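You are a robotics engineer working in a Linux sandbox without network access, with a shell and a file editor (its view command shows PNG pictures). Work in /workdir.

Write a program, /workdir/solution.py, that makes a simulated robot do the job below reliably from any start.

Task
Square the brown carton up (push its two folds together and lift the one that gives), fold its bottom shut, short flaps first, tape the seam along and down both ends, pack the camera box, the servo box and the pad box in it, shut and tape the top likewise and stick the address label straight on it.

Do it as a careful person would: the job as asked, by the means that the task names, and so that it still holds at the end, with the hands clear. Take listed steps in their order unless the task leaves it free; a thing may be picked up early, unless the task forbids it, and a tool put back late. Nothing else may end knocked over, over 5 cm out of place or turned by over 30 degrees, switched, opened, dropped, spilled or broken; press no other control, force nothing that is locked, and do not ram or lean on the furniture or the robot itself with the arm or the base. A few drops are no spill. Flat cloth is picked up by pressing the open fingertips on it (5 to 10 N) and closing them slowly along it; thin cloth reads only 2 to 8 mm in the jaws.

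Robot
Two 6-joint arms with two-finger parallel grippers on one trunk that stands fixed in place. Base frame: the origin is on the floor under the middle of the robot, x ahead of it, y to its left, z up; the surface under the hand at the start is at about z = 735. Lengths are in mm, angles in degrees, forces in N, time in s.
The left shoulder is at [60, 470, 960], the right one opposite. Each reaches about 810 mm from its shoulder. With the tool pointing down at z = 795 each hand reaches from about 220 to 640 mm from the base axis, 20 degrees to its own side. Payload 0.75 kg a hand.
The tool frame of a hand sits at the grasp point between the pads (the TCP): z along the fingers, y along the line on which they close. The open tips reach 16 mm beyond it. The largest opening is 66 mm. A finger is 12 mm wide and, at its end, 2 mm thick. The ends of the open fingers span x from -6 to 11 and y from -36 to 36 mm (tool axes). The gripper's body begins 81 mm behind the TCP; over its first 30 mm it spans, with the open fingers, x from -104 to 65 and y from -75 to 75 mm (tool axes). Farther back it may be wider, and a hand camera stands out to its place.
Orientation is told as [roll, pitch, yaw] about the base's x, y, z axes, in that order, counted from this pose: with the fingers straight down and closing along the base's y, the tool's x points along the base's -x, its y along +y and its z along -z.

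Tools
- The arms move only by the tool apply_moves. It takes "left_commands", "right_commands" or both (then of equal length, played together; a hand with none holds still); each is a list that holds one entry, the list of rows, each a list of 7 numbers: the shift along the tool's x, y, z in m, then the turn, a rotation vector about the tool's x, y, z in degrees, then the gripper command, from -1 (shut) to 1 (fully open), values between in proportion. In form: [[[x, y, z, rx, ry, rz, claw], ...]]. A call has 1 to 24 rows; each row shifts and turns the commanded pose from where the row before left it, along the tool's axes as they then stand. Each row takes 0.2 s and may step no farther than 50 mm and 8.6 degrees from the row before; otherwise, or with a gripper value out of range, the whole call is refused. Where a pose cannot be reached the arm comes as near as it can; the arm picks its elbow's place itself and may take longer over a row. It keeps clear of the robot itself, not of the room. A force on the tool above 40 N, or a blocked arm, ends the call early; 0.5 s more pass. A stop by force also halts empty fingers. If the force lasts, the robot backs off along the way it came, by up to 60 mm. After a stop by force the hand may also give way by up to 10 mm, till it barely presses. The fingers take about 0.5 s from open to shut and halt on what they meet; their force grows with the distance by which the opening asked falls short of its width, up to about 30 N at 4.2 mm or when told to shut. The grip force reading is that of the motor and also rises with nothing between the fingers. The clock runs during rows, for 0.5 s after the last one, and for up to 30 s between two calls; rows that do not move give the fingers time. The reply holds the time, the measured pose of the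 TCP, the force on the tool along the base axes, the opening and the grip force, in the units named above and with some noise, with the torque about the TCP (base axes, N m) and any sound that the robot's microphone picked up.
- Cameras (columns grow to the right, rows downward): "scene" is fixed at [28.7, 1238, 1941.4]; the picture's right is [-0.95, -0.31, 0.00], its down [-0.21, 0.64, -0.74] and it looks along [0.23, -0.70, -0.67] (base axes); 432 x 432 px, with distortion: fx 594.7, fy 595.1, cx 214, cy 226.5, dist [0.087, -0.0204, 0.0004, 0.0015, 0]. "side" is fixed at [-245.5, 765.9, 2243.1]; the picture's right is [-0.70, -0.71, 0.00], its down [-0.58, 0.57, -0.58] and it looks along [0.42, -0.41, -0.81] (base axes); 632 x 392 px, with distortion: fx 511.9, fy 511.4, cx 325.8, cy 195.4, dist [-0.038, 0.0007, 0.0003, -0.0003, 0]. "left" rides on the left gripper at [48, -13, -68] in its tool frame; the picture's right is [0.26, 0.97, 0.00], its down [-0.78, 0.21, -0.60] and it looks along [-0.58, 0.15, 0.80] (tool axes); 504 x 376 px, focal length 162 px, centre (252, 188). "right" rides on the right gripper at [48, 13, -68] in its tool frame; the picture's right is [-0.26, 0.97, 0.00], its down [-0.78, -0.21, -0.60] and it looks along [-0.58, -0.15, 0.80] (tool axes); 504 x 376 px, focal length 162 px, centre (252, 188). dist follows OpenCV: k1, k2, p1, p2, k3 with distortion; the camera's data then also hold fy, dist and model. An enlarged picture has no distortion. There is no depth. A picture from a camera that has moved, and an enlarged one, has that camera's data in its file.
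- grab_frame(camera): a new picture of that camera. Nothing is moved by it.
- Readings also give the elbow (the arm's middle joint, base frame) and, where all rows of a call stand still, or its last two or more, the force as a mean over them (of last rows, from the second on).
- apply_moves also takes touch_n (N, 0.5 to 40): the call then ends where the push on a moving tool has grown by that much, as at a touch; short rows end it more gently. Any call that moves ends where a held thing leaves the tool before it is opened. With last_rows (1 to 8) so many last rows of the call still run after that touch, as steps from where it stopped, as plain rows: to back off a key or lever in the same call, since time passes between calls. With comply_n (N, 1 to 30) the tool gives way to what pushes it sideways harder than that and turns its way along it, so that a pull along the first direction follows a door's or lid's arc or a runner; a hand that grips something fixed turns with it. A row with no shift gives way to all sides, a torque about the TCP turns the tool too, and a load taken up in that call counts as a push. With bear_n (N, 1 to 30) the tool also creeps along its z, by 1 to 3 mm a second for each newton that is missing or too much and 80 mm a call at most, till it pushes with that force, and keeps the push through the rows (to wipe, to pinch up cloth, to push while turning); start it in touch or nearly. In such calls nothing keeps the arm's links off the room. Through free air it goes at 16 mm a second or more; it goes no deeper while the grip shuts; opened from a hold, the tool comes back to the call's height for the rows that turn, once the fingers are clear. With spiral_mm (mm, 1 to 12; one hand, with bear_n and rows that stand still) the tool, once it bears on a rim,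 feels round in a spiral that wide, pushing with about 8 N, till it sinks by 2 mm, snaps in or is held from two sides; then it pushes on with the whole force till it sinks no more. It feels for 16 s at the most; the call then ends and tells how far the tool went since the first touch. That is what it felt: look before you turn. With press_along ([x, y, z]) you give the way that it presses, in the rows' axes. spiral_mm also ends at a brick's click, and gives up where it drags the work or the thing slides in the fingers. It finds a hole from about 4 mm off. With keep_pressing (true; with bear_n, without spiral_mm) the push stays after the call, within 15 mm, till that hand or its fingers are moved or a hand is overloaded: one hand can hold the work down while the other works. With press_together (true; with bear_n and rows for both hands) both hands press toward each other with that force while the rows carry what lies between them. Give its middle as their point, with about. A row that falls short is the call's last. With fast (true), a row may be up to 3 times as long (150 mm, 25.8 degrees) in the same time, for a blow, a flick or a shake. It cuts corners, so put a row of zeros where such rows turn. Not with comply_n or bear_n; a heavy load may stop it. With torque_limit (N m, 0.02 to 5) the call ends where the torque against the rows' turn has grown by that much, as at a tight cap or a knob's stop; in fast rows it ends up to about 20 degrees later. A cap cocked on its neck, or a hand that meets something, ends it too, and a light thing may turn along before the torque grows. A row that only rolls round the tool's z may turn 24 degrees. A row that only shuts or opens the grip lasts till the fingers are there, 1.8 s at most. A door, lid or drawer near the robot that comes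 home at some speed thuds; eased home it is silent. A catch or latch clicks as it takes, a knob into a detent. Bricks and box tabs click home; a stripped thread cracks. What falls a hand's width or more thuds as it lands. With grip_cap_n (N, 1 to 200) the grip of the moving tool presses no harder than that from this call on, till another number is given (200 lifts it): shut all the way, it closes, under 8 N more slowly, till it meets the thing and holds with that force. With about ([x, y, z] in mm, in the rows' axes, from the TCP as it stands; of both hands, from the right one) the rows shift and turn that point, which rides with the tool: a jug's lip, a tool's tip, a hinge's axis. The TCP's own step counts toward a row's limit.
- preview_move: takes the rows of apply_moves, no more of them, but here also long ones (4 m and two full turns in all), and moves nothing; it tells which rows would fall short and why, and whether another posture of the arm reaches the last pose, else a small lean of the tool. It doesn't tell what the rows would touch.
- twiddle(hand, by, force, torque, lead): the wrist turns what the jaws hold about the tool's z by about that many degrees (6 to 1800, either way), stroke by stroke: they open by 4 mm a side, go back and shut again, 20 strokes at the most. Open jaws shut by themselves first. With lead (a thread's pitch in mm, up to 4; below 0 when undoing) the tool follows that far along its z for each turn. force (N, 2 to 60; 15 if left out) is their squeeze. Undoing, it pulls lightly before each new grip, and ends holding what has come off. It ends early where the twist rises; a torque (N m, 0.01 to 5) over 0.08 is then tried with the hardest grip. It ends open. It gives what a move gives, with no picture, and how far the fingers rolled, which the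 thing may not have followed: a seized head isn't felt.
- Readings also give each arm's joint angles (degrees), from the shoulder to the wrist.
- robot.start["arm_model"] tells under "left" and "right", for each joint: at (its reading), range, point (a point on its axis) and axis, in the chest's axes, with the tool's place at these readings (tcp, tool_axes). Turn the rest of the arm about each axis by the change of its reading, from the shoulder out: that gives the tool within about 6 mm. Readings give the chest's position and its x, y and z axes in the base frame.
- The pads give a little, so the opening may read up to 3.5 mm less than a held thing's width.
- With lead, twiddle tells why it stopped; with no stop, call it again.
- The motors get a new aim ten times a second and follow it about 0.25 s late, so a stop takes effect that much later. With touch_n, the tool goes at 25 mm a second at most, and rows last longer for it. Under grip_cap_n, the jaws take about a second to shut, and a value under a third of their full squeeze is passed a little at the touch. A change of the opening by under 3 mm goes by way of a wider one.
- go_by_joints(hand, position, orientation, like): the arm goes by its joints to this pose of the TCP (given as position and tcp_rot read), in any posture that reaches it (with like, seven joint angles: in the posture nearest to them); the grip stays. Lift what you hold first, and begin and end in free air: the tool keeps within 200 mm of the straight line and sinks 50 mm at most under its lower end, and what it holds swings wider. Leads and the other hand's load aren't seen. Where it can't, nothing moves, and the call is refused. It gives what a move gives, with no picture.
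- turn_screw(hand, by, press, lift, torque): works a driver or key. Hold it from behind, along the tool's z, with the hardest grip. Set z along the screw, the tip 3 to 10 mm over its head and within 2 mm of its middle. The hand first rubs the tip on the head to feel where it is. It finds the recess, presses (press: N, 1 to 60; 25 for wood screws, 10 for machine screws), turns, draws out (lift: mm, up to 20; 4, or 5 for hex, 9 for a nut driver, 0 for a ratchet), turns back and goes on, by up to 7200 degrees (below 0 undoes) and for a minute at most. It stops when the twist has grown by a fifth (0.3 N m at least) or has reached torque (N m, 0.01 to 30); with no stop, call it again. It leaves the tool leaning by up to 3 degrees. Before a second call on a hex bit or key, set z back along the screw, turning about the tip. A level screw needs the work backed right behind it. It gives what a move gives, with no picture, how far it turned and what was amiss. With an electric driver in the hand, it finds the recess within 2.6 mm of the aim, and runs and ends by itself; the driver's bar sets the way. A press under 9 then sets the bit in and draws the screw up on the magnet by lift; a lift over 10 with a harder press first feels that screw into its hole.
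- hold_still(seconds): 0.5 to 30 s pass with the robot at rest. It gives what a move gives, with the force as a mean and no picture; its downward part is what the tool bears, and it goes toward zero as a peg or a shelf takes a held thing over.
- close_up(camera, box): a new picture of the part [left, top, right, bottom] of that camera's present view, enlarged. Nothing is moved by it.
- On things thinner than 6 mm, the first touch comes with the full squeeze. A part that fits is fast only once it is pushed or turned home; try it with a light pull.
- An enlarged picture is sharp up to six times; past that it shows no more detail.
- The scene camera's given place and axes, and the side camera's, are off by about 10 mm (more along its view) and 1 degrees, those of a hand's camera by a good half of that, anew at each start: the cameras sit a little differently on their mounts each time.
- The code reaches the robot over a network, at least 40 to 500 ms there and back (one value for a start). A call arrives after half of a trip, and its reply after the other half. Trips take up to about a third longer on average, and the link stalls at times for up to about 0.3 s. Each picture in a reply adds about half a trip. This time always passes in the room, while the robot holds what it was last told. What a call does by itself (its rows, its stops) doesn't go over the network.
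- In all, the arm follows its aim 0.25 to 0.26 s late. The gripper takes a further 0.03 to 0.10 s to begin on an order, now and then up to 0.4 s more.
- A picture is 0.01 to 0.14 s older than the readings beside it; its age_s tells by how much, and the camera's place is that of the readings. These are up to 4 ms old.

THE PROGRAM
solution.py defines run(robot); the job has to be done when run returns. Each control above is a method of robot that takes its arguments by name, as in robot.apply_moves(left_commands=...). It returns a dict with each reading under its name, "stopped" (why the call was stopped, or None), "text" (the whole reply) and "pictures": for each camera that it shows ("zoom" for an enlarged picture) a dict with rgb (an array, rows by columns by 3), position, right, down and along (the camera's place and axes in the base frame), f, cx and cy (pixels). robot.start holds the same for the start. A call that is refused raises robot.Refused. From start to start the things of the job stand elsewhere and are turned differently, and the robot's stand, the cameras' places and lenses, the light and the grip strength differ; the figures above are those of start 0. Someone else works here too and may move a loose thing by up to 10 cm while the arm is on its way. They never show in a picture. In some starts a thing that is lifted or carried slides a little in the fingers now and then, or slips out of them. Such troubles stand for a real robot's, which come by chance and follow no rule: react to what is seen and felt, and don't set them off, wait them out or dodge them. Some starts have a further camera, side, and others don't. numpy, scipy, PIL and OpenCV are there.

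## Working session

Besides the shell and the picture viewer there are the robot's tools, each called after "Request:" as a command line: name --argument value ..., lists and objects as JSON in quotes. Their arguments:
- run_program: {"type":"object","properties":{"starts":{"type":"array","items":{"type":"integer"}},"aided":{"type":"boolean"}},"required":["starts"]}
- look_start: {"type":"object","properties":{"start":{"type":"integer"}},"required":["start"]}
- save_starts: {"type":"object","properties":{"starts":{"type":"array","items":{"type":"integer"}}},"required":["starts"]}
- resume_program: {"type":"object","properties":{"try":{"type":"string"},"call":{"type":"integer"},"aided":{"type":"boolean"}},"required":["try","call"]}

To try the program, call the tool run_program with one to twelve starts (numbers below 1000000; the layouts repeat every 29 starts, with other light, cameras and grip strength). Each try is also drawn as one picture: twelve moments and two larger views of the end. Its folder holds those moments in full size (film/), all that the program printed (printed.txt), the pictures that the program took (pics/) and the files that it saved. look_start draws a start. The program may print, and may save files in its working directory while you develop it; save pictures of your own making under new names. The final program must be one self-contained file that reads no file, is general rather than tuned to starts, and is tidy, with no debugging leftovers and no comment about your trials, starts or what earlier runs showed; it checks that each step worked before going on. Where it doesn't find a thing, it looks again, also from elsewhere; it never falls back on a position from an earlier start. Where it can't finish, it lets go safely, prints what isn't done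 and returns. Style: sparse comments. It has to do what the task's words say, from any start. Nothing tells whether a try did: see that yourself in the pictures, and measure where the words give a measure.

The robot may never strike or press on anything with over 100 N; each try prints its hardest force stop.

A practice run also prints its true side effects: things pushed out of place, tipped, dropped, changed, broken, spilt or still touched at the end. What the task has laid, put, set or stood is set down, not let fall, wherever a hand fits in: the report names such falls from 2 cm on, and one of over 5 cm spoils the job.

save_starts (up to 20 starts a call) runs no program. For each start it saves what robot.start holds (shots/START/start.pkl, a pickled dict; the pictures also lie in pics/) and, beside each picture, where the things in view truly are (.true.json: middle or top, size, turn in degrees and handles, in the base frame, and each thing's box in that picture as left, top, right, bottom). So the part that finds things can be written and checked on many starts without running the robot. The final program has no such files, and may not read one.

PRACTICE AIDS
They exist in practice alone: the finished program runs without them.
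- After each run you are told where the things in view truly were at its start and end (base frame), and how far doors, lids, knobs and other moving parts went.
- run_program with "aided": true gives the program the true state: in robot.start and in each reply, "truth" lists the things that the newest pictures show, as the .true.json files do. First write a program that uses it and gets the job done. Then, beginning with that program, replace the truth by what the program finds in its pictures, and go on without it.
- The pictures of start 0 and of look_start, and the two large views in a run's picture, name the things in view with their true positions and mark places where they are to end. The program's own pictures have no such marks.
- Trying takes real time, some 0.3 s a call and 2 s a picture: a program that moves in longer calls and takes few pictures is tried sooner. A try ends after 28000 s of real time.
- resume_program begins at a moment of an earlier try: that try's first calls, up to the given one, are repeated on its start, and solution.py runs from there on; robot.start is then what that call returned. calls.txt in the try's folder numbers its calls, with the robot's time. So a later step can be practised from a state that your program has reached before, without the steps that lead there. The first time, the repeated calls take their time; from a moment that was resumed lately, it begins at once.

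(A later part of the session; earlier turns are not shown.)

```bash
cd /workdir; sed -n 1,420p dev/src/f_job.py
```

```text
# ---------------------------------------------------------------- the job

MIDDLE = vec(480, 0, TABLE)
OPEN, TUCKED, SPRUNG, SHUT = (0, 0, 0, 0), (0, 86, 0, 86), (50, 88, 50, 88), (90, 90, 90, 90)
SPREAD = -48, 0, -48, 0
SLIPS = (0, 0), (0, -12), (0, 12), (5, -25), (10, -38), (18, -50)


class Workplace(Body):
    """Finds things and gets about between them."""

    def __init__(self, robot):
        super().__init__(robot)
        self.bench, self.places, self.held = Bench(), {}, {}
        self.carton, self.shear, self.flaps = None, 2, OPEN
        self.carton_views = []

    def approach(self, *path):
        """Brings a hand to the first pose of a path, in the posture that suits all of it."""
        hand, jaw = path[0].hand, 66 if path[0].jaw is None else path[0].jaw
        if hand in self.held:
            raise Trouble(f'the {hand} hand is not free')
        if jaw < self.arms[hand].jaw:
            self.jaws(hand, jaw)
        self.travel(hand, easiest_posture(path)[1], self.bench.gap)
        if jaw > self.arms[hand].jaw:
            self.jaws(hand, jaw)

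    def approach_both(self, *legs):
        for path in zip(*legs):
            self.approach(*path)

    def rest(self, *hands):
        for hand in hands or SIDE:
            self.approach(resting(hand))

    def note(self, name, place):
        self.places[name] = place
        self.bench.bulk[name] = put(KINDS[name].bulk, place)
        return place

    def spot(self, name, views, guess=None):
        """A thing's place, near the guess or else anywhere; None if the views do not show it."""
        kind = KINDS[name]

        def shape(x, parts=kind.shapes[0]):
            return put(parts, Frame(*x, kind.z))

        def likeliest(views):
            allowed = self.bench.gap(GRID + (kind.z + 5) * EZ, name, 'unknown') > 5
            rough = search(views, shape, kind.look, kind.yaws, vec(*MIDDLE[:2], kind.z), allowed)
            allowed &= norm(GRID[..., :2] - rough[:2], axis=-1) < 60
            return search(views, shape, kind.look, kind.yaws, vec(*rough[:2], kind.z), allowed)

        def coloured(views, solid, axes, middle):
            inner = .6 * solid.points @ axes.T + middle
            return any(kind.look.colour(view.colours(inner)).mean() > .15 for view in views)

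        # An arm may hide the thing from some views, so each view makes a guess of its own as well.
        guesses = [guess[:3]] if guess else [likeliest(some) for some in (views, *zip(views))]
        for parts in kind.shapes:
            found = []
            for start in guesses:
                x, support = fit(views, lambda x: shape(x, parts), kind.look, start, (15, 15, 10))
                clear = list(compress(views, support > .5))
                if np.mean([coloured(clear, *part) for part in shape(x, parts)]) > .5:
                    found.append((support @ support, *x))
            if found:
                return Frame(*max(found)[1:], kind.z)

    def find(self, name, views=None):
        """Looks where the thing was last seen, then all over the table, then from other places."""
        hand, known = KINDS[name].hand, self.places.get(name)
        place = known and self.spot(name, self.look(known.at(), 320 if name == 'carton' else 190, [hand]), known)
        place = place or self.spot(name, views or self.look(MIDDLE, 750, [hand]))
        for x, y in (340, 340), (300, 500), (440, 200), (300, 150), (480, 440):
            if not place:
                self.approach(lookout(hand, x, y))
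                place = self.spot(name, self.look(MIDDLE, 750, [hand]))
        if not place:
            raise Trouble(f'the {name} is nowhere to be seen')
        return self.note(name, place)

    def come_near(self, name, path_to):
        """Hovers at a thing till it is seen to be still there; path_to gives the hand's poses for a place."""
        for _ in range(4):
            place = self.places[name]
            path = path_to(place)
            self.approach(*path)
            if self.find(name).near(place, 10, 8) and norm(self.arms[path[0].hand].goal.p - path[0].p) < 5:
                return self.places[name]
        raise Trouble(f'the {name} does not stay put')

    def fit_carton(self, shape, guesses, spread, height):
        """The best fit from the guesses at the carton's state, of which the first is the likeliest."""
        place, near = self.carton[:3], self.carton._replace(z=height).at()
        for strayed in False, True:
            if strayed:
                self.approach_both([lookout(hand, 300, 440) for hand in SIDE])
            views = self.look(near, 300)
            if strayed:
                around = norm(GRID - near * (1, 1, 0), axis=-1) < 160
                place = search(views[2:] or views, lambda x: shape(vec(*x, *guesses[0])), CARTON_LOOK,
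                               self.carton.yaw + np.arange(-60, 61, 10), near, around)
            fits = [fit(views, shape, CARTON_LOOK, (*place, *guess), spread, (28, 16, 8, 4, 2.5)) for guess in guesses]
            scores = [support.sum() - .005 * np.abs(x[3:] - guess).sum() for (x, support), guess in zip(fits, guesses)]
            x, support = fits[np.argmax([scores[0] + .1, *scores[1:]])]
            if np.sort(support)[-2:].mean() > .35:
                self.bench.bulk['carton'], self.carton_views = shape(x), views
                return x
        raise Trouble('the carton is not as it should be')

    def locate_lying(self, *shears):
        x = self.fit_carton(lying_carton, [[shear] for shear in shears], (20, 20, 8, 15), TABLE + 70)
        self.carton, self.shear = Frame(*x[:3]), x[3]
        return self.carton

    def locate(self, *states):
        """The standing carton's rim; states are the flap angles that it may have."""
        rim = self.carton.z
        x = self.fit_carton(lambda x: standing_carton(x, rim), [(90, *flaps) for flaps in states or [self.flaps]],
                            (15, 15, 6, 1.5, 8, 8, 8, 8), rim - 40)
        self.carton, self.flaps = Frame(*x[:3], rim), x[4:]
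        return self.carton

    def review(self):
        """Sees how the carton lies or stands after a mishap."""
        if self.carton.z > TABLE:
            self.locate(self.flaps, OPEN, TUCKED, SPRUNG, SHUT, SPREAD)
            return
        self.locate_lying(self.shear, 2, 45, 90, 135)
        if sin(self.shear) < .4:
            self.find('carton')

    def come_to_carton(self, *paths):
        """Brings each hand to the beginning of its path, and sees that the carton is still where it was."""
        was = self.carton
        parts = placed(self.bench.bulk['carton'], was.R.T, -was.R.T @ was.at())
        for path in paths:
            self.approach(*path)
        x, support = fit(self.look(was._replace(z=TABLE + 90).at(), 300), lambda x: put(parts, Frame(*x, was.z)),
                         CARTON_LOOK, was[:3], (15, 15, 6), (28, 16, 8, 4))
        if support.max() < .3 or not was.near(Frame(*x), 10, 4):
            self.rest()
            self.review()
            if not self.carton.near(was, 6, 3):
                raise Trouble('the carton has been moved')
            for path in paths:
                self.approach(*path)

    def check_hold(self, hand):
        if self.opening(hand) < 12:
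            raise Trouble(f'the {self.held[hand][0]} has slipped out of the fingers')

    def gun_grip(self):
        """The grip on the gun, which may have slid and tilted in the fingers."""
        self.check_hold(RIGHT)
        (name, grip), view, tool = self.held[RIGHT], self.view(RIGHT), self.pose(RIGHT)
        fits = [fit([view], lambda x: placed(placed(parts, *grip.slid(*x)), tool.R, tool.p), look,
                    (along, 0, pitch, 0), (6, 3, 6, 1), (12, 8, 4, 2, 1))
                for (parts, look), (along, pitch) in product(HELD_GUN, SLIPS)]
        x, support = max(fits, key=lambda f: f[1][0] - .003 * abs(f[0][2]))
        if support[0] > .35 and np.abs(x[:3]).max() > 1.2:
            grip = grip.slid(*x[:3])
        self.held[RIGHT], self.arms[RIGHT].contact = (name, grip), grip.p + grip.R @ GUN_ROLLER
        return grip


class Job(Workplace):
    def __init__(self, robot):
        super().__init__(robot)
        self.station = self.gun_home = self.gun_rest = None
        self.overfold = 134

    def attempt(self, step, *arguments):
        for tries_left in (2, 1, 0):
            try:
                return step(*arguments)
            except Trouble as trouble:
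                self.let_go()
                if not tries_left:
                    raise
                print(f'Trying the step again, as {trouble}.')
            if self.carton:
                with suppress(Trouble):
                    self.review()

    def let_go(self):
        """Backs both hands off, sets down what they hold and parks them."""
        actions = self.back_off, self.set_down, self.set_down, self.rest
        for hand, action in [*product(self.held, [self.ease_off]), *product(SIDE, actions)]:
            with suppress(Trouble):
                action(hand)

    def ease_off(self, hand):
        now = self.arms[hand].goal
        self.go(now.moved(-np.clip(2 * now.push, -12, 12)), speed=40)

    def back_off(self, hand):
        if hand not in self.held:
            now = self.arms[hand].goal
            self.go(within_reach(now.moved(45 * EZ - 25 * now.R[:, 2])), speed=80)

    def set_down(self, hand):
        name, _ = self.held.get(hand, (None, None))
        if name and norm(self.pose(hand).p - self.arms[hand].goal.p) > 35:
            self.jump(hand, self.arms[hand].q)
        if name == 'label':
            self.lay_label()
        elif name == 'tape gun' and self.opening(hand) > 12:
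            self.put_gun()
        elif name in BOXES and self.opening(hand) > 12:
            self.put_box_back()
        self.forget_load(hand)

    def forget_load(self, hand):
        self.held.pop(hand, None)
        self.arms[hand].weight, self.arms[hand].contact = 0, TIP

    # Getting ready

    def calibrate(self):
        """Fits the errors of arms and cameras to many views of the flat carton."""
        kind = KINDS['carton']

        def shape(x):
            return put(FLAT, Frame(*x))

        for hand in SIDE:
            self.approach(lookout(hand))
        guess = search(self.look(MIDDLE, 750), shape, kind.look, kind.yaws, MIDDLE, GRID[..., 0] < 700)
        target = Frame(*guess).at(SHORT / 2)
        before, views = self.look(target, 300), []
        for hand in SIDE:
            for q in calibration_postures(hand, target, self.bench.gap):
                self.travel(hand, q, self.bench.gap)
                views.append(self.view(hand))
            self.approach(lookout(hand))
        views = before + views + self.look(target, 300)
        self.rig.values[:] = 0
        x, support = fit(views, shape, kind.look, guess, (30, 30, 8), (55, 40, 25, 12, 6, 3, 2), self.rig)
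        if np.median(support) < .4 or np.abs(support[:len(before)] - support[-len(before):]).max() > .3:
            self.rig.values[:] = 0
            raise Trouble('the views of the carton disagree')
        self.note('carton', Frame(*x))
        return views

    def survey(self):
        self.bench, self.places = Bench(), {}
        views = self.calibrate()
        overview = self.look(MIDDLE, 750)
        for name in 'tape gun', 'label', *BOXES:
            self.find(name, overview)
        self.bench.map(views + overview)
        self.gun_home = self.places['tape gun']
        self.station, self.gun_rest = plan_station(self.bench, self.gun_home)

    def nudge_gun(self):
        if self.places['tape gun'].near(self.gun_rest, 10, 6):
            return
        self.grip_gun()
        up = 20 if self.places['tape gun'].near(self.gun_rest, 100, 30) else 180
        self.go(self.arms[RIGHT].goal.moved(up * EZ), gripping(self.gun_rest, up).opened(0), speed=40 + up / 2)
        self.put_gun()
        self.approach(lookout(RIGHT))

    def slide_box(self, name, keep_out=()):
        """Draws a box out of the way and into reach, with the fingertips on its top."""
        top = BOXES[name][2] / 2

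        def press(place, up, force=0):
            return pressing(LEFT, place.at(up=top + up) - 7 * way, force, 26)

        for _ in range(5):
            place = self.places[name]
            goal = plan_box(self.bench, name, place, self.station, keep_out)
            if goal.near(place, 1, 1):
                return
            way = unit(goal.at() - place.at())
            self.approach(press(place, 60), press(place, 0), press(goal, 0))
            if self.find(name).near(place, 8, 10):
                self.go(press(place, 8))
                self.go(press(place, 1), press(place, -1, 4), speed=30)
                self.go(press(goal, -1, 4), speed=60)
                self.go(press(goal, 3), press(goal, 70), speed=80)
                self.note(name, goal)
                self.jaws(LEFT, 66)
                self.find(name)

    def make_room(self):
        """Moves the boxes and the flat carton to where the work needs them."""
        for _ in range(4):
            flat = self.places['carton']
            goal = plan_flat(self.bench, flat)
            hands = [part for pose in squaring_poses(goal) for part in placed(GRIPPER + FINGERS, pose.R, pose.p)]
            for name in sorted(BOXES, key=lambda name: -self.places[name].y):
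                self.slide_box(name, flat_sweep(flat, goal) + hands)
            if flat.near(goal, 10, 4):
                break
            self.approach_both(dragging(flat, 70), dragging(flat, 0), dragging(goal, 0))
            if self.find('carton').near(flat, 10, 4):
                self.go(dragging(flat, 12))
                self.go(dragging(flat, 2), dragging(flat, -1, 6), speed=30)
                self.go(*[dragging(flat.toward(goal, t), -1, 6) for t in (.25, .5, .75, 1)], speed=60)
                self.go(dragging(goal, 3), dragging(goal, 80), speed=80)
                self.note('carton', goal)
            self.rest()
            self.find('carton')
        self.carton = self.places['carton']

    # Making the carton up

    def pry(self, hand, squeeze):
        """Pushes the folds together and, if the one on this hand's side gives, lifts it."""
        self.make_room()
        flat, stop = self.carton if hand == RIGHT else self.carton.shifted(SHORT, 0, 180), OTHER[hand]
        apart = [stopping(flat, stop, 0, -18), lifting(flat, hand, 2.5).moved(30 * flat.e)]
        above = [pose.moved(55 * EZ) for pose in apart]
        opening = [[stopping(flat, stop, 0, squeeze), lifting(flat, hand, angle)] for angle in (2.5, *range(5, 41, 5))]
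        rise = [[stopping(flat, stop, angle), lifting(flat, hand, angle)] for angle in range(45, 96, 5)]
        self.approach_both(above, apart, rise[-1])
        if not self.find('carton').near(self.carton, 5, 2):
            return
        self.go([pose.moved(10 * EZ) for pose in apart], speed=60)
        self.trim(*SIDE)
        self.go(apart, *opening, speed=28)
        x, support = fit(self.look(flat.at(75, 0, 50), 300), lying_carton, CARTON_LOOK, (*flat[:3], 36), (4, 4, 2, 15))
        if x[3] < 20 or support.max() < .4:
            self.go(*opening[::-1], apart, above, speed=60)
            self.rest()
            self.review()
            return
        self.go(*rise, speed=80)
        self.carton = flat._replace(yaw=self.carton.yaw)
        self.wait(4)
        self.go(*rise[:0:-1], [stopping(flat, stop, 50, -20), lifting(flat, hand, 35)], speed=80)
        self.go([above[0], lifting(flat, hand, 35).moved(50 * flat.e)])
        self.rest()
        self.locate_lying(90 + 45 * SIDE[hand], 90 + 65 * SIDE[hand], 90 + 88 * SIDE[hand])

    def bend_past_square(self):
        """Bends the open tube so far that it springs back to square."""
        hand = RIGHT if self.shear < 90 else LEFT
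        flat, stop, start = self.carton.shifted(0, 0, 180 * (hand == LEFT)), OTHER[hand], 85 - abs(self.shear - 90)
        slant = easiest((0, -.2, .2, .7), lambda slant: [[straddling(flat, hand, slant, a)] for a in (start, 70, 92)])
        apart = [stopping(flat, stop, start, -22, 5), straddling(flat, hand, slant, start, off=45)]
        rise = [[stopping(flat, stop, angle, -5, 5), straddling(flat, hand, slant, angle, sink)]
                for angle, sink in np.linspace((start, 0), (92, 10), 10)]
        over = [shearing(flat, stop, angle, 0, force) for angle, force in np.linspace((92, 12), (self.overfold, 5), 9)]
        away = rise[-1][0].moved(25 * EZ - 60 * flat.e)
        self.come_to_carton([apart[0].moved(50 * EZ), apart[0], rise[-1][0], away, over[0], over[-1]],
                            [apart[1].moved(20 * EZ), apart[1], rise[-1][1]])
        self.go([apart[0].moved(8 * EZ), apart[1]], speed=80)
        self.trim(stop)
        self.go(apart, *rise, straddling(flat, hand, slant, 92, 14, 13), speed=60)
        self.go(away, away.moved(150 * EZ), shearing(flat, stop, 92, 30), shearing(flat, stop, 92, 10))
        self.go(shearing(flat, stop, 92, 1), over[0], speed=30)
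        self.go(*[straddling(flat, hand, slant, 92, 14, off=off).opened(66) for off in (0, 0, 70)], speed=80)
        self.go(*over, speed=60)
        self.wait(8)
        self.go(*[shearing(flat, stop, *at) for at in np.linspace((self.overfold, 0), (100, 12), 7)], speed=50)
        self.go(shearing(flat, stop, 100, 70))
        self.rest()
        self.locate_lying(90, 70, 110, self.shear)
        self.overfold = np.clip(self.overfold + (self.shear - 90) * SIDE[hand], 120, 150)

    def square(self):
        for hand, squeeze in (RIGHT, 7), (RIGHT, 10), (RIGHT, 13), (LEFT, 7), (RIGHT, 13), (LEFT, 13), (RIGHT, 13):
            if abs(self.shear - 90) < 5:
                return
            if sin(self.shear) < .4:
                self.pry(hand, squeeze)
            else:
                self.bend_past_square()
        raise Trouble('the carton does not stay square')

    def check_squeeze(self):
        """Hands that have lost the carton between them come closer than they are meant to."""
        if norm(self.pose(LEFT).p - self.pose(RIGHT).p) < norm(self.arms[LEFT].goal.p - self.arms[RIGHT].goal.p) - 5:
            raise Trouble('the carton is not firm between the hands')

    def tip_over(self):
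        middle = self.carton.shifted(SHORT / 2 * cos(self.shear))._replace(z=TABLE + CARD + SHORT / 2)
        goal = Frame(max(self.station.x, self.bench.edge + 90), self.station.y + 30, -90, RIM_BOTTOM_UP)
        high, down = goal._replace(z=TABLE + 172), goal.raised(-51)

        def clamp(frame, roll, up=0):
            return clamping(frame.raised(up), roll, -3, 10)

        carry = [clamp(middle, 36, 65)] + [clamp(high, roll) for roll in (26, 6, -14, -34, -54)]
        self.come_to_carton(*zip(clamping(middle.raised(50), 36, 50), clamping(middle, 36, 25), *carry))
        self.go(clamping(middle, 36, 25), clamping(middle, 36, 8))
        self.trim(*SIDE)
        self.go(clamping(middle, 36, 0), clamp(middle, 36), clamp(middle, 36, 15), speed=30)
        self.check_squeeze()
        self.go(*carry, speed=100)
        self.carton, self.flaps = goal, OPEN
        self.go(clamp(down, -54), speed=50)
        self.go(clamping(down, -54, 0), clamping(down, -54, 15), speed=40)
        self.go(clamping(down.raised(80), -30, 100))
        self.rest()

    def stand_up(self):
        """Tips the tube over so that its bottom flaps point up."""
        if self.carton.z == TABLE:
            self.locate_lying(90, 65, 115)
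            self.square()
            self.tip_over()
        self.locate()

    def fold_short_flaps(self):
        """Bends each in while the other hand backs the carton, then both well past level, so that they stay down."""
        if self.carton.z == RIM_UPRIGHT:
            self.go_to_station(20, 7)
        rim, before = self.carton, self.flaps

        def both(*at):
            return [tucking(rim, hand, *at) for hand in SIDE]

        deep = [both(*at) for at in ((33, 0), (24, -22), (18, -34), (12, -42))]
```

```bash
cd /workdir; sed -n 420,829p dev/src/f_job.py; cat dev/src/g_run.py
```

```text
        deep = [both(*at) for at in ((33, 0), (24, -22), (18, -34), (12, -42))]
        self.come_to_carton(*zip(both(-42, 95, 22), both(-25, -8, 22), both(10, 50, 22), *deep))
        for hand in RIGHT, LEFT:
            backing = [tucking(rim, OTHER[hand], *at, 22) for at in ((-30, 60), (-25, -8), (-6, -8))]
            self.go([tucking(rim, hand, -30, 55, 22), backing[0]], *backing[1:], speed=80)
            self.go(*[tucking(rim, hand, *at) for at in ((10, 50, 22), (32, 25), (33, 0))], speed=50)
            self.go([tucking(rim, hand, 15, 70, 22), backing[1]], [tucking(rim, hand, -30, 70, 22), backing[0]],
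                    speed=100)
        self.go(both(0, 70), both(33, 50), deep[0], speed=80)
        self.go(*deep[1:], speed=40)
        self.wait(13)
        self.go(both(30, -5), both(20, 95), speed=100)
        self.rest()
        self.locate(*[(before[0], one, before[2], other) for one, other in ((86, 86), (15, 86), (86, 15))], before)
        if min(self.flaps[1::2]) < 55:
            raise Trouble('a short flap still stands')

    def go_to_station(self, mm=10, degrees=4):
        """Slides and turns the carton by a long flap."""
        goal = self.station._replace(z=self.carton.z)
        for _ in range(3):
            rim, flap = self.carton, self.flaps[2]
            if flap > 25 or rim.near(goal, mm, degrees) and rim.x > min(goal.x - 6, self.bench.edge + 62):
                return
            way = [pinching(rim.toward(goal, t), flap, 2, 0) for t in np.linspace(0, 1, 8)]
            self.come_to_carton([pinching(rim, flap, 70, 44), *way])
            self.go(pinching(rim, flap, 0, 44), speed=80)
            self.jaws(LEFT, 0)
            self.go(*way, speed=80)
            self.jaws(LEFT, 40)
            self.go(pinching(goal, flap, 70, 40))
            self.carton = goal
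            self.rest(LEFT)
            self.locate()
        if not self.carton.near(goal, 25, 8):
            raise Trouble('the carton cannot be moved into place')

    def fold_long_flaps(self):
        self.go_to_station(20, 7)
        rim, before = self.carton, self.flaps
        start = min(*before[::2], 0) - 25
        above = [pose.moved(60 * EZ) for pose in folding(rim, start, 92)]
        self.come_to_carton(*zip(above, folding(rim, start, 65), folding(rim, 94)))
        self.go(folding(rim, start, 90), folding(rim, start + 5, 65), speed=80)
        self.go(*[folding(rim, angle) for angle in np.linspace(start + 15, 94, 12)], speed=60)
        self.wait(5)
        self.go(folding(rim, 60), folding(rim, 0, 80), speed=100)
        self.rest()
        self.locate(SPRUNG, (0, 86, 0, 86), before)
        if min(self.flaps[::2]) < 30:
            raise Trouble('a long flap does not stay folded')

    def flip(self):
        rim = self.carton
        middle = rim.raised(-56.5)
        high, down = self.station._replace(yaw=rim.yaw, z=TABLE + 185), self.station._replace(yaw=rim.yaw, z=TABLE + 56)

        def pinch(frame, roll, tilt, up=0):
            return flipping(frame.raised(up), roll, tilt, -1, 10)

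        above = flipping(middle.raised(60), 0, 30, 45)
        carry = [pinch(middle, 0, 36, 20), *[pinch(high, roll, 12 * cos(roll)) for roll in range(0, 181, 15)]]
        carry += [pinch(down, 180, -30, 24)]
        self.come_to_carton(*zip(above, pinch(middle, 0, 38), *carry))
        self.go(flipping(middle, 0, 38, 18), flipping(middle, 0, 38, 6))
        self.go(flipping(middle, 0, 38, 0), pinch(middle, 0, 38), speed=30)
        self.go(*carry, speed=100)
        self.carton, self.flaps = down._replace(z=RIM_UPRIGHT), OPEN
        self.go(pinch(down, 180, -32), speed=30)
        self.go(flipping(down.raised(2), 180, -32, 3), flipping(down.raised(9), 180, -32, 25), speed=40)
        self.go(flipping(down.raised(110), 180, -15, 60))
        self.rest()

    def is_bottom_up(self):
        """The outline is the same either way up, but only the bottom has tape across it."""
        top = self.locate()._replace(z=RIM_BOTTOM_UP)
        taped = np.median(self.tape_contrasts(top)[:3]) > .04
        if taped != (self.carton.z == RIM_BOTTOM_UP):
            self.carton = top if taped else top._replace(z=RIM_UPRIGHT)
            self.locate(SHUT if taped else OPEN)
        return taped

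    def turn_over(self):
        if self.is_bottom_up():
            self.flip()
            if self.is_bottom_up():
                raise Trouble('the carton has not turned over')

    # Taping

    def grip_gun(self):
        gun = self.come_near('tape gun', lambda gun: [gripping(gun, 90), gripping(gun), gripping(gun, 180)])
        self.go(gripping(gun, 30), speed=100)
        self.trim(RIGHT)
        self.go(gripping(gun), speed=60)
        if not 17 < self.jaws(RIGHT, 0) < 26:
            self.jaws(RIGHT, 40)
            raise Trouble('the handle is not between the fingers')
        self.held[RIGHT] = 'tape gun', GUN_GRIPPED
        self.arms[RIGHT].weight = GUN_WEIGHT

    def lower_gun(self):
        """Sets the gun down; if it sags, the table turns it back in the fingers."""
        rest, grip = self.gun_rest, self.held[RIGHT][1]
        down = laying_down(rest, grip, 0)
        self.go(laying_down(rest, grip, 1, 30), laying_down(rest, grip, 1, 10))
        self.go(*[laying_down(rest, grip, share) for share in (1, .75, .5, .25)], down.moved(-3 * EZ), speed=40)
        self.forget_load(RIGHT)
        self.go(down.moved(-EZ), speed=25)
        self.jaws(RIGHT, 40)
        self.note('tape gun', rest)
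        self.go(down.moved(130 * EZ))

    def right_gun(self):
        """Points the hand more and more upward and eases the grip, till the gun's own weight has turned it back."""
        ready = self.arms[RIGHT].q
        for tilt in range(24, 81, 8):
            self.swing(RIGHT, np.r_[WRIST_OVER[:3], 0, -10 - tilt, 0])
            try:
                self.jaws(RIGHT, 0, grip_cap_n=19)
                self.wait(1)
            finally:
                self.jaws(RIGHT, 0, grip_cap_n=200)
            if sag(self.gun_grip()) < 8:
                break
        self.swing(RIGHT, ready)

    def take_gun(self):
        """Stands the gun up beyond the carton; if it stays askew in the fingers, it is laid down and gripped anew."""
        stations = (170, 70, 0), FAR_END, (125, 12, 0), (0, 12, 12), (-125, 12, 58), NEAR_END
        _, ready = easiest_posture([rolling(self.carton, GUN_GRIPPED, *at) for at in stations])
        for _ in range(3):
            self.grip_gun()
            self.go(self.arms[RIGHT].goal.moved(180 * EZ))
            self.swing(RIGHT, WRIST_OVER, ready)
            if sag(self.gun_grip()) > 8:
                self.right_gun()
            if abs(sag(self.gun_grip())) < 13:
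                return
            self.put_gun()
        raise Trouble('the gun does not stay firm in the fingers')

    def put_gun(self):
        rim, hand = self.carton, self.arms[RIGHT].goal
        if hand.R[2, 2] > -.8:
            along = (hand.p + hand.R @ (GUN_GRIPPED.p + GUN_GRIPPED.R @ GUN_ROLLER) - rim.at()) @ rim.e
            self.go(*[rolling(rim, GUN_GRIPPED, at, 70, 0) for at in (np.clip(1.3 * along, -180, 170), 170)], speed=120)
            self.swing(RIGHT, WRIST_OVER, postures(gripping(self.gun_rest, 180))[0])
        self.gun_grip()
        self.lower_gun()

    def roll(self, *stations, push=ZERO, twist=0, deeper=ZERO, speed=25):
        """Moves the roller through (along, up, lean) stations, and tells whether tape was heard to run."""
        poses = [rolling(self.carton, self.held[RIGHT][1], *at, push, twist) for at in stations]
        rips = self.heard.count('rip')
        self.go(*[pose._replace(p=pose.p + deeper) for pose in poses], speed=speed)
        return self.heard.count('rip') > rips

    def lay_on_wall(self, along, heights, lean, force, twist):
        """Rolls over an end wall till the tape takes. The weaker the grip, the farther the wrist has to twist."""
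        stations, sign = [(along, up, lean) for up in np.linspace(*heights, 7)], -np.sign(along)
        inward, twist = sign * self.carton.e, twist + lack(self.reply['right_gripper_force'], 33)
        for extra in 0, 3, 6:
            bearing = dict(push=force * inward, twist=sign * (twist + extra), deeper=extra * inward)
            self.roll(stations[0], deeper=-min(extra, 3) * inward)
            self.roll(stations[0], **bearing)
            if self.roll(*stations[1:], **bearing):
                return
        raise Trouble('the tape does not take')

    def lay_on_seam(self, *stations, speed=40):
        ran = self.roll(*[(along, 10, lean) for along, lean in stations], push=-8 * EZ, speed=speed)
        if not ran or 'snap' in self.heard:
            raise Trouble('the tape does not run unbroken along the seam')

    def tape_far_end(self):
        _, low, lean = FAR_END
        self.roll((160, 40, -5), FAR_END, speed=150)
        self.gun_grip()
        self.roll((135, low, lean), speed=50)
        self.lay_on_wall(125, (low, -7), lean, 5.5, 5)
        self.heard.clear()
        self.roll((127, -7, lean))
        self.roll((127, 18, -20), (105, 18, 0), speed=40)

    def tape_seam(self):
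        rim = self.carton
        self.gun_grip()
        self.roll((105, 12, 0))
        self.lay_on_seam((105, 0), (85, 4), (65, 8), speed=25)
        self.go(holding(rim, 0), holding(rim, 40).moved(-15 * rim.e), speed=60)
        self.go(steadying(rim, 60).moved(70 * rim.w - 40 * rim.e))
        for stretch in ((65, 8), (20, 11)), ((20, 11), (-30, 14)), ((-30, 14), (-70, 19)):
            self.lay_on_seam(*stretch)
        self.go(steadying(rim, 30), steadying(rim, 0), steadying(rim, -2, 15), speed=80)
        self.lay_on_seam((-70, 19), (-105, 25))

    def tape_near_end(self):
        """Rolls the tape down the near wall and draws it over the blade."""
        along, low, lean = NEAR_END
        self.roll((-108, 14, 30), (-130, 14, 50), (-130, -16, lean), speed=40)
        self.gun_grip()
        self.lay_on_wall(along, (-16, low), lean, 5, 7)
        self.roll((-132, low, lean), speed=40)
        for station in CUTTING:
            self.roll(station, speed=60)
            if 'snap' in self.heard[-1:]:
                return
        raise Trouble('the tape is not cut')

    def tape_contrasts(self, rim):
        """How far the tape's hue stands out from the card, thrice along the seam and at both ends."""
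        patches = [(rim.at(along, 0, CARD), EZ) for along in (-75, 0, 75)]
        patches += [(rim.at(end * (END + CARD / 2), 0, -25), end * rim.e) for end in (-1, 1)]
        return [max(strip_contrast(view, *patch, rim.w) for view in self.carton_views) for patch in patches]

    def is_taped(self):
        self.approach(inspecting(self.carton))
        rim = self.locate(SHUT, SPRUNG)
        return min(self.flaps[::2]) > 65 and min(self.tape_contrasts(rim)) > .02

    def tape(self, last):
        rim = self.locate(self.flaps, SPRUNG, SHUT)
        if min(self.flaps[::2]) > 65 and self.is_taped():
            return
        if rim.x < self.bench.edge + 45:
            raise Trouble('the carton is too near the edge to be pressed on')
        self.take_gun()
        self.approach(holding(rim, 90), holding(rim, 0))
        self.go(holding(rim, 10), speed=60)
        self.go(holding(rim, -1, 19), speed=30)
        self.tape_far_end()
        self.tape_seam()
        self.tape_near_end()
        self.go(steadying(rim, 0), steadying(rim, 60).moved(60 * rim.w))
        self.rest(LEFT)
        if last:
            _, self.gun_rest = last_rests(self.bench, self.gun_home).beside(rim, CARD)
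        self.put_gun()
        if not self.is_taped():
            raise Trouble('the tape does not run along the seam and down both ends')

    # Packing

    def spread_long_flaps(self):
        rim = self.carton
        self.come_to_carton(*zip(spreading(rim, 8, 130), spreading(rim, 10), spreading(rim, -90)))
        self.go(spreading(rim, 9, 90), spreading(rim, 10), speed=100)
        self.go(*[spreading(rim, angle) for angle in range(-10, -91, -10)], speed=60)
        self.wait(5)
        self.go(spreading(rim, -55), spreading(rim, -28, 60), spreading(rim, 0, 110), speed=100)
        self.rest()
        self.locate(SPREAD, OPEN)
        if max(self.flaps[::2]) > -25:
            raise Trouble('a long flap does not stay open')

    def plan_pick(self, name, place):
        """The grip and the hand's poses, from above the box to its seat."""
        width, plans = BOXES[name][1], []
        for grip, yaw in product(box_grips(name), (0, 180)):
            R, jaw = turn(yaw * EZ) @ place.R, min(66, width + 18)
            path = [within_reach(grip.pose(LEFT, R, place.at(up=up), jaw), limit=596) for up in (65, 0, 190)]
            above, down, _ = path
            path += packing(self.carton, name, grip, width)
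            room = self.bench.gap(hand_points(down), name).min()
            present = norm(turn_between(self.arms[LEFT].goal.R, above.R)) < 15
            plans.append((min(easiest_posture(path)[0], 20) - lack(room, 8) + 15 * present, grip, path))
        return max(plans, key=lambda plan: plan[0])[1:]

    def put_box_back(self):
        name, grip = self.held[LEFT]
        place, now = self.places[name], self.arms[LEFT].goal
        over, down = (within_reach(grip.pose(LEFT, place.R, place.at(up=up)), limit=596) for up in (190, 0))
        self.go(within_reach(now.moved((over.p - now.p) * EZ)), over, down.moved(20 * EZ))
        self.go(down, speed=30)
        self.forget_load(LEFT)
        self.note(name, place)
        self.jaws(LEFT, 66)
        self.go(down.moved(80 * EZ))

    def grip_box(self, name):
        """Grips a box, which may have fallen on its edge; returns the hand's pose above it and the width held."""
        self.find(name)
        self.slide_box(name)
        place = self.come_near(name, lambda place: self.plan_pick(name, place)[1])
        grip, (_, down, lifted, *_) = self.plan_pick(name, place)
        self.go(down.moved(25 * EZ), speed=100)
        self.trim(LEFT)
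        self.go(down, speed=50)
        misses = np.abs(vec(*BOXES[name][1:]) - 1.5 - self.jaws(LEFT, 0))
        if misses.min() > 5:
            self.jaws(LEFT, down.jaw)
            raise Trouble(f'the {name} is not between the fingers')
        self.held[LEFT], self.places[name] = (name, grip), place._replace(yaw=heading((down.R @ grip.R)[:, 0]))
        del self.bench.bulk[name]
        return lifted.opened(0), BOXES[name][1 + misses.argmin()]

    def is_packed(self, name):
        """Looks down into the carton for the box's colour."""
        rim = self.carton
        floor = vec(*[rim.at(*at, FLOOR + 32 - rim.z) for at in product(range(-100, 101, 5), range(-65, 66, 5))])
        share = KINDS[name].look.colour(self.view(LEFT).colours(floor)).mean()
        self.rest(LEFT)
        return share > .005

    def pack(self, name):
        rim = self.locate()
        if name not in self.bench.bulk:
            self.approach(peering(rim))
            if self.is_packed(name):
                return
        lifted, width = self.grip_box(name)
        way = packing(rim, name, self.held[LEFT][1], width)
        self.go(lifted, *way[:2])
        self.check_hold(LEFT)
        self.go(*way[2:4], speed=70)
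        self.check_hold(LEFT)
        self.trim(LEFT)
        self.go(way[4], speed=40)
        self.jaws(LEFT, width + 5)
        self.forget_load(LEFT)
        self.go(*way[3:1:-1], way[1].opened(66), speed=100)
        if not self.is_packed(name):
            raise Trouble(f'the {name} is not in the carton')

    # The label

    def take_label(self):
        """Peels the label off its feeder by its free edge."""
        hold, lean = plan_peel(self.find('label'), self.carton)
        label = self.come_near('label', lambda label: peeling(label, hold, lean) + laying(self.carton, hold))
        _, before, pinch, *away = peeling(label, hold, lean)
        self.go(before)
        self.trim(RIGHT)
        self.go(pinch, speed=40)
        self.jaws(RIGHT, 0)
        self.go(*away[:2], speed=40)
        self.held[RIGHT] = 'label', hold
        self.go(away[2])
        self.swing(RIGHT, follow(self.arms[RIGHT].q, waypoints([away[2], laying(self.carton, hold)[0]]))[-1])
        if self.spot('label', self.look(label.at(), 150, [RIGHT]), label):
            self.forget_load(RIGHT)
            raise Trouble('the label has stayed on its feeder')

    def lay_label(self):
        """Lays the label down, the far edge first, and pins it while the fingers come away from its glue."""
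        rim, pin = self.carton, (LABEL_SEAT[0] + 34, LABEL_SEAT[1] + 8)
        way = laying(rim, self.held[RIGHT][1])
        self.forget_load(RIGHT)
        self.go(way[1])
        self.go(*way[2:6], speed=30)
        self.approach(dabbing(rim, pin[0] + 20, 40, 60), dabbing(rim, *pin, 0))
        self.go(dabbing(rim, *pin, 14), speed=100)
        self.go(dabbing(rim, *pin, 2), dabbing(rim, *pin, -1, 13), speed=40)
        self.go(*way[6:-1], speed=30)
        self.go(way[-1], speed=80)
        self.go(dabbing(rim, *pin, 14), dabbing(rim, pin[0] + 20, 40, 60), speed=80)
        self.rest()

    def label_on(self, rim):
        """The label's place along and across the carton's top and its skew; None if it is not there."""
        top, views = rim.raised(CARD), self.look(rim.at(), 170)
        fits = [fit(views, lambda x: put(LABEL, top.shifted(*x)), LABEL_LOOK, (along, LABEL_SEAT[1], 0), (15, 10, 8),
                    (24, 12, 6, 3)) for along in LABEL_SEAT[0] + vec(0, -30, 30)]
        x, support = max(fits, key=lambda f: f[1].sum())
        return x if support.max() > .45 else None

    def stick_label(self):
        rim = self.locate(SHUT)
        if self.label_on(rim) is None:
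            self.take_label()
            self.lay_label()
            rim = self.locate(SHUT)
        place = self.label_on(rim)
        if place is not None:
            spots = [place[:2] + (along, across) for along in (42, 21, 0, -21, -42) for across in (0, 27, -27)]
            self.approach(dabbing(rim, *spots[0], 70), *[dabbing(rim, *spot, 0) for spot in spots[2::6]])
            self.dab(rim, *spots)
            self.go(self.arms[LEFT].goal.moved(15 * EZ), dabbing(rim, 30, 60, 80))
            self.rest(LEFT)
            place = self.label_on(self.locate(SHUT))
        if place is None or abs(place[2]) > 6:
            raise Trouble('the label does not lie straight on the top')

    def dab(self, rim, *spots):
        """Presses each spot, and stays on the last."""
        stroke = (12, 0), (2, 0), (-1, 8), (-1, 8), (2, 0), (12, 0)
        legs = [dabbing(rim, *spot, *at) for spot, at in product(spots, stroke)]
        self.go(self.arms[LEFT].goal.moved(12 * EZ), *legs[:-2], speed=50)

    def steps(self):
        return [('survey the bench', self.survey),
                ('make room for the carton', self.nudge_gun),
                ('lay the carton ready', self.make_room),
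                ('square the carton', self.square),
                ('stand it bottom up', self.stand_up),
                ('fold the short bottom flaps', self.fold_short_flaps),
                ('move it beside the gun', self.go_to_station),
                ('fold the long bottom flaps', self.fold_long_flaps),
                ('tape the bottom', self.tape, False),
                ('turn it upright', self.turn_over),
                ('line it up', self.go_to_station),
                ('open the top', self.spread_long_flaps),
                *[(f'pack the {name}', self.pack, name) for name in BOXES],
                ('fold the short top flaps', self.fold_short_flaps),
                ('fold the long top flaps', self.fold_long_flaps),
                ('tape the top', self.tape, True),
                ('stick the label on', self.stick_label)]


def run(robot):
    job = Job(robot)
    steps = job.steps()
    for i, (_, *step) in enumerate(steps):
        try:
            job.attempt(*step)
        except Trouble as trouble:
            print(f'Stopped, as {trouble}. Not done: ' + '; '.join(name for name, *_ in steps[i:]) + '.')
            return
    print('The carton is packed, taped and labelled.')
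```

```bash
cd /workdir; cat dev/src/e_plan.py; sed -n 1,110p dev/src/d_poses.py
```

```text
# ---------------------------------------------------------------- planning

def lack(value, wanted):
    return np.maximum(wanted - value, 0)


def overreach(poses, limit=588):
    return max(lack(limit, norm(wrist_reach(pose))) for pose in poses)


DRIFT = 9  # how far sliding and folding push the carton to the left


def gripping(gun, up=0):
    return GUN_GRIPPED.pose(RIGHT, gun.R, gun.at(up=up), 40)


def overload(*poses, limit=10.45):
    """A cost for the load on the right shoulder as it holds the gun; near 11 N m it cannot lift it any more."""
    loads = []
    for pose in poses:
        q = postures(pose)[0]
        p, R, axes, pivots = chain(RIGHT, q)
        loads.append(6.3 * levers(RIGHT, q)[1] + torques(axes, pivots, p + 60 * R[:, 0], -GUN_WEIGHT * EZ)[1])
    return 60 * lack(limit, max(loads)) + 150 * lack(limit + .3, max(loads))


class GunRests:
    """Places for the gun: where it lies, or shifted and turned from there."""

    def __init__(self, bench, gun, shifts, extra_cost):
        self.places, self.costs, self.points = [], [], []
        for far, way, yaw in [(0, 0, 0), *product(shifts, range(-150, -29, 15), (0, -10, 10))]:
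            place = Frame(*(gun.at() + far * level(way))[:2], gun.yaw + yaw, gun.z)
            points = np.vstack([hand_points(gripping(place)), edge_points(put(GUN_BODY, place))])
            crowding = lack(bench.gap(points, 'carton', 'tape gun', *BOXES).min(), 9) + lack(place.x, bench.edge + 40)
            self.places.append(place)
            self.points.append(points)
            self.costs.append((far > 0) * (4 + .15 * far + .1 * abs(yaw) + crowding ** 2) + extra_cost(place, far))

    def beside(self, rim, height):
        """The lowest cost, and its place, beside a carton that rises so far above this rim."""
        carton = put([upright(block(LONG + 2 * CARD, SHORT + 2 * CARD, 300, 100), 0, 0, height - 150)], rim)
        costs = self.costs + 2 * lack(distance(carton, np.array(self.points)).min(1), 15)
        return costs.min(), self.places[costs.argmin()]


def last_rests(bench, home):
    """Where the gun may be left in the end: no farther than 5 cm from where it lay at first, if that can be."""
    return GunRests(bench, home, (18, 30, 42, 60), lambda place, far: .1 * overload(gripping(place)) + 30 * (far > 45))


def plan_station(bench, gun):
    """Where the carton is to stand for taping and packing, and where the gun is to rest meanwhile."""
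    rests = GunRests(bench, gun, (20, 36, 60, 85, 290, 330, 370), lambda place, far: overload(gripping(place)))
    returns, plans = last_rests(bench, gun), []
    for x, y, slant in product(range(385, 446, 10), range(-70, 21, 10), (-3, -.5, 2)):
        rim = Frame(x, y, heading(vec(x, y, 0) - shoulder(RIGHT)) - 90 + slant, RIM_UPRIGHT)
        near_end, far_end = rolling(rim, GUN_GRIPPED, *NEAR_END), rolling(rim, GUN_GRIPPED, *FAR_END)
        swept = np.vstack([carried_points(far_end, GUN_GRIPPED, GUN_BODY), hand_points(far_end)])
        cost, rest = rests.beside(rim, 114)
        cost += (overload(near_end, far_end, limit=10.15) + .5 * returns.beside(rim, CARD)[0]
                 + .25 * overreach([Pose(LEFT, rim.at(31, 10, -60), DOWN)], 594) + 4 * lack(x, bench.edge + 72)
                 + lack(bench.gap(swept, 'carton', 'tape gun', *BOXES).min(), 15)
                 + .01 * abs(x - 400) + .1 * abs(slant))
        plans.append((cost, rim.shifted(0, -DRIFT)._replace(z=RIM_BOTTOM_UP), rest))
    return min(plans)[1:]


def squaring_poses(flat):
    middle = flat._replace(z=TABLE + CARD + SHORT / 2)
    return [stopping(flat, LEFT, 25, -15), stopping(flat, LEFT, 92, -5, 5), lifting(flat, RIGHT, 3).moved(32 * flat.e),
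            lifting(flat, RIGHT, 3), lifting(flat, RIGHT, 90), straddling(flat, RIGHT, 0, 92), *clamping(middle, 36, 0)]


def flat_sweep(flat, goal):
    """The room for sliding the flat carton to a goal and for the wall that leans out as it is squared."""
    leaning_wall = put([upright(block(50, 253, 20, 25), -135, 0, 40)], goal)
    return [part for t in (0, .33, .67, 1) for part in put(KINDS['carton'].bulk, flat.toward(goal, t))] + leaning_wall


def plan_flat(bench, flat):
    """Where the flat carton can be squared; its present place, if that will do."""
    boxes, plans = [part for name in BOXES for part in bench.bulk[name]], []
    for goal in [flat] + [Frame(*place) for place in product(range(370, 471, 20), range(30, 241, 15), (-90, -80))]:
        poses = squaring_poses(goal)
        outline = edge_points(flat_sweep(flat, goal)[1:])
        hands = np.vstack([hand_points(pose) for pose in poses])
        cost = (overreach(poses, 585) + lack(goal.x, bench.edge + 95) + 2 * lack(10, abs(goal.yaw + 84))
                + lack(bench.gap(outline, 'carton', 'robot', *BOXES).min(), 12)
                + lack(bench.gap(hands, 'carton', *BOXES).min(), 12)
                + .15 * lack(distance(boxes, np.vstack([outline, hands])).min(), 15)
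                + 3 * (goal != flat) + .02 * norm(goal.at() - flat.at()))
        plans.append((cost, goal))
    return min(plans)[1]


def plan_box(bench, name, place, station, keep_out):
    """The nearest place for a box that is out of the way, in easy reach and can be slid to."""
    solid = bench.bulk[name][0][0]
    radius, outline = norm(solid.half[:2]), edge_points(put([upright(solid, 0, 0, 0)], place))[::4] - place.at()
    shifts = np.array([ZERO] + [far * level(way) for far, way in product(range(25, 201, 15), range(0, 360, 12))])
    goals = place.at() + shifts
    reach = norm((goals - shoulder(LEFT))[:, :2], axis=1)
    room = [bench.gap((place.at() + t * shifts)[:, None] + outline, name).min(1) for t in (0, .25, .5, .75, 1)]
    cost = (lack(580, reach) + lack(reach, 250) + lack(goals[:, 0], bench.edge + radius)
            + lack(norm((goals - station.at())[:, :2], axis=1), 235)
            + 3 * lack(np.min(room[1:], 0), min(8, room[0][0])))
    if keep_out:
        cost += lack(distance(keep_out, goals[:, None] + outline).min(1), 12)
    cost[1:] += 4 + .04 * norm(shifts[1:], axis=1) + .4 * lack(room[-1][1:], 30) + .3 * lack(555, reach[1:])
    return Frame(*goals[cost.argmin()][:2], place.yaw, place.z)


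def plan_peel(label, rim):
    """The hold on the label and the hand's lean; near the robot, it comes in more steeply or more from the side."""
    plans = []
    for (aside, lean), roll in product(((40, 58), (40, 48), (55, 58), (55, 48), (70, 58), (76, 54)), (0, 180)):
        way = peeling(label, (aside, roll), lean)
        room = distance(STAND + RIGHT_BASE, np.vstack([hand_points(pose) for pose in way])).min()
        ease, _ = easiest_posture(way + laying(rim, (aside, roll)))
        plans.append((lack(room, 2) + .5 * lack(ease, 15) + .4 * aside - .6 * lean, (aside, roll), lean))
    return min(plans)[1:]


# ---------------------------------------------------------------- the bench

class Kind(NamedTuple):
    """A loose thing: its shape for each way it may lie, its bulk, its origin's height and the hand on its side."""
    shapes: list
    bulk: list
    z: float
    look: Look
    yaws: range
    hand: str


def box_kind(name, length, width, height):
    flat = [upright(block(length, width, height, 5), 0, 0, 0)]
    on_edge = [upright(block(length, height, width, 5), 0, 0, (width - height) / 2)]
    return Kind([flat, on_edge], flat, TABLE + height / 2, BOX_LOOKS[name], range(0, 180, 12), LEFT)


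FLAT = placed(lying_carton((0, 0, 0, 2)), np.eye(3), -TABLE * EZ)
FLAT_BULK = [upright(block(377, 253, 12, 25), 75, 0, 6)]
KINDS = {'carton': Kind([FLAT], FLAT_BULK, TABLE, FLAT_LOOK, range(-176, 0, 8), LEFT),
         'tape gun': Kind([GUN_RED], GUN_BODY, GUN_HEIGHT, GUN_LOOK, range(-180, 180, 10), RIGHT),
         'label': Kind([LABEL], FEEDER, LABEL_HEIGHT, LABEL_LOOK, range(-90, 90, 10), RIGHT),
         **{name: box_kind(name, *size) for name, size in BOXES.items()}}


def put(parts, frame):
    return placed(parts, frame.R, frame.at())


class Bench:
    """The room that things take up. Till it is mapped, the table counts as full."""

    def __init__(self):
        self.field, self.edge = None, None
        self.bulk = {'robot': STAND,
                     'unknown': [upright(block(800, 1500, 90, 100), 600, 0, 780),
                                 upright(block(400, 1500, 300, 100), 790, 0, 880)]}

    def map(self, views):
        """Where no view shows the table and no known thing lies, something stands that rises away from its foot."""
        del self.bulk['unknown']
        table = GRID + TABLE * EZ
        votes = sum(blue(view.colours(table)) * (1 if view.camera in SIDE else 2) for view in views)
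        profile = np.median(votes[:, np.abs(GRID[0, :, 1]) < 450], axis=1)
        self.edge = GRID[(profile > .35 * profile.max()).argmax(), 0, 0]
        taken = (votes < 2) & (self.gap(table + 15 * EZ) > 25) & (GRID[..., 0] > self.edge + 20)
        taken = ndimage.binary_opening(taken, iterations=2, border_value=1)
        height = taken * np.minimum(25 + 2 * CELL * ndimage.distance_transform_edt(taken), 280)
        self.field = ndimage.distance_transform_edt(height[::2, ::2, None] <= np.arange(0, 400, 2 * CELL), 2 * CELL)

    def gap(self, points, *ignored):
        gaps = distance([part for name, parts in self.bulk.items() if name not in ignored for part in parts], points)
        if self.field is None:
            return gaps
        cells = np.moveaxis(points - GRID[0, 0] - TABLE * EZ, -1, 0) / (2 * CELL)
        return np.minimum(gaps, ndimage.map_coordinates(self.field, cells, order=1, mode='nearest') - CELL)


# ---------------------------------------------------------------- poses

def resting(hand):
    return Pose(hand, vec(330, 320 * SIDE[hand], 1040), aim(vec(.05, -.76 * SIDE[hand], -.65), -EX))


def lookout(hand, x=340, y=340):
    return Pose(hand, vec(x, y * SIDE[hand], 1020), aim(leaning(EX, 15), -EX))


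def inspecting(rim):
    """The right hand where it sees the carton's top and far end."""
    p = rim.at(215, -150, 130)
    return Pose(RIGHT, p, aim(rim.at(80, 0, -40) - p, -EX))


def calibration_postures(hand, target, gap):
    """Postures of wide variety that look at the target, each followed by the one nearest to it."""
    random, found = np.random.default_rng(0), []
    while len(found) < 12:
        p = vec(random.uniform(280, 520), target[1] + SIDE[hand] * random.uniform(-120, 380), random.uniform(880, 1030))
        z = unit(target - p + vec(*random.normal(0, 50, 2), 0))
        pose = Pose(hand, p, aim(z, level(random.uniform(0, 360))))
        q = postures(pose)[int(random.random() < .3)]
        if z[2] < -.35 and min(headroom(q), abs(q[4]) - 4, q[2] - 20) > 10 and gap(hand_points(pose)).min() > 25:
            found.append(q)
    ordered = [postures(lookout(hand))[0]]
    while found:
        ordered.append(found.pop(int(np.argmin([norm(q - ordered[-1]) for q in found]))))
    return ordered[1:]


def pressing(hand, point, force=0, jaw=0):
    """Fingertips on a level surface, the hand leaning toward its shoulder."""
    away = level(heading(point - shoulder(hand)))
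    R = within_reach(fingertip(hand, point, aim(leaning(away, 10), -away)), limit=575).R
    return fingertip(hand, point, R, EZ, jaw, force)


def dragging(flat, up, force=0):
    return [pressing(LEFT, flat.at(-60, 0, 9 + up), force), pressing(RIGHT, flat.at(190, 0, 12.5 + up), force)]


def stopping(flat, hand, angle, inward=0, climb=30):
    """The fingertip that keeps the carton from sliding; it climbs as the wall next to it rises."""
    share = np.clip((angle - 40) / 45, 0, 1)
    R = aim(leaning(flat.e, 25 + 18 * share), -flat.w * SIDE[hand])
    along, up = climb * share * level(angle)[:2]
    return fingertip(hand, flat.at(inward - LONG / 2 + along, 0, .5 + up), R, EZ)
```

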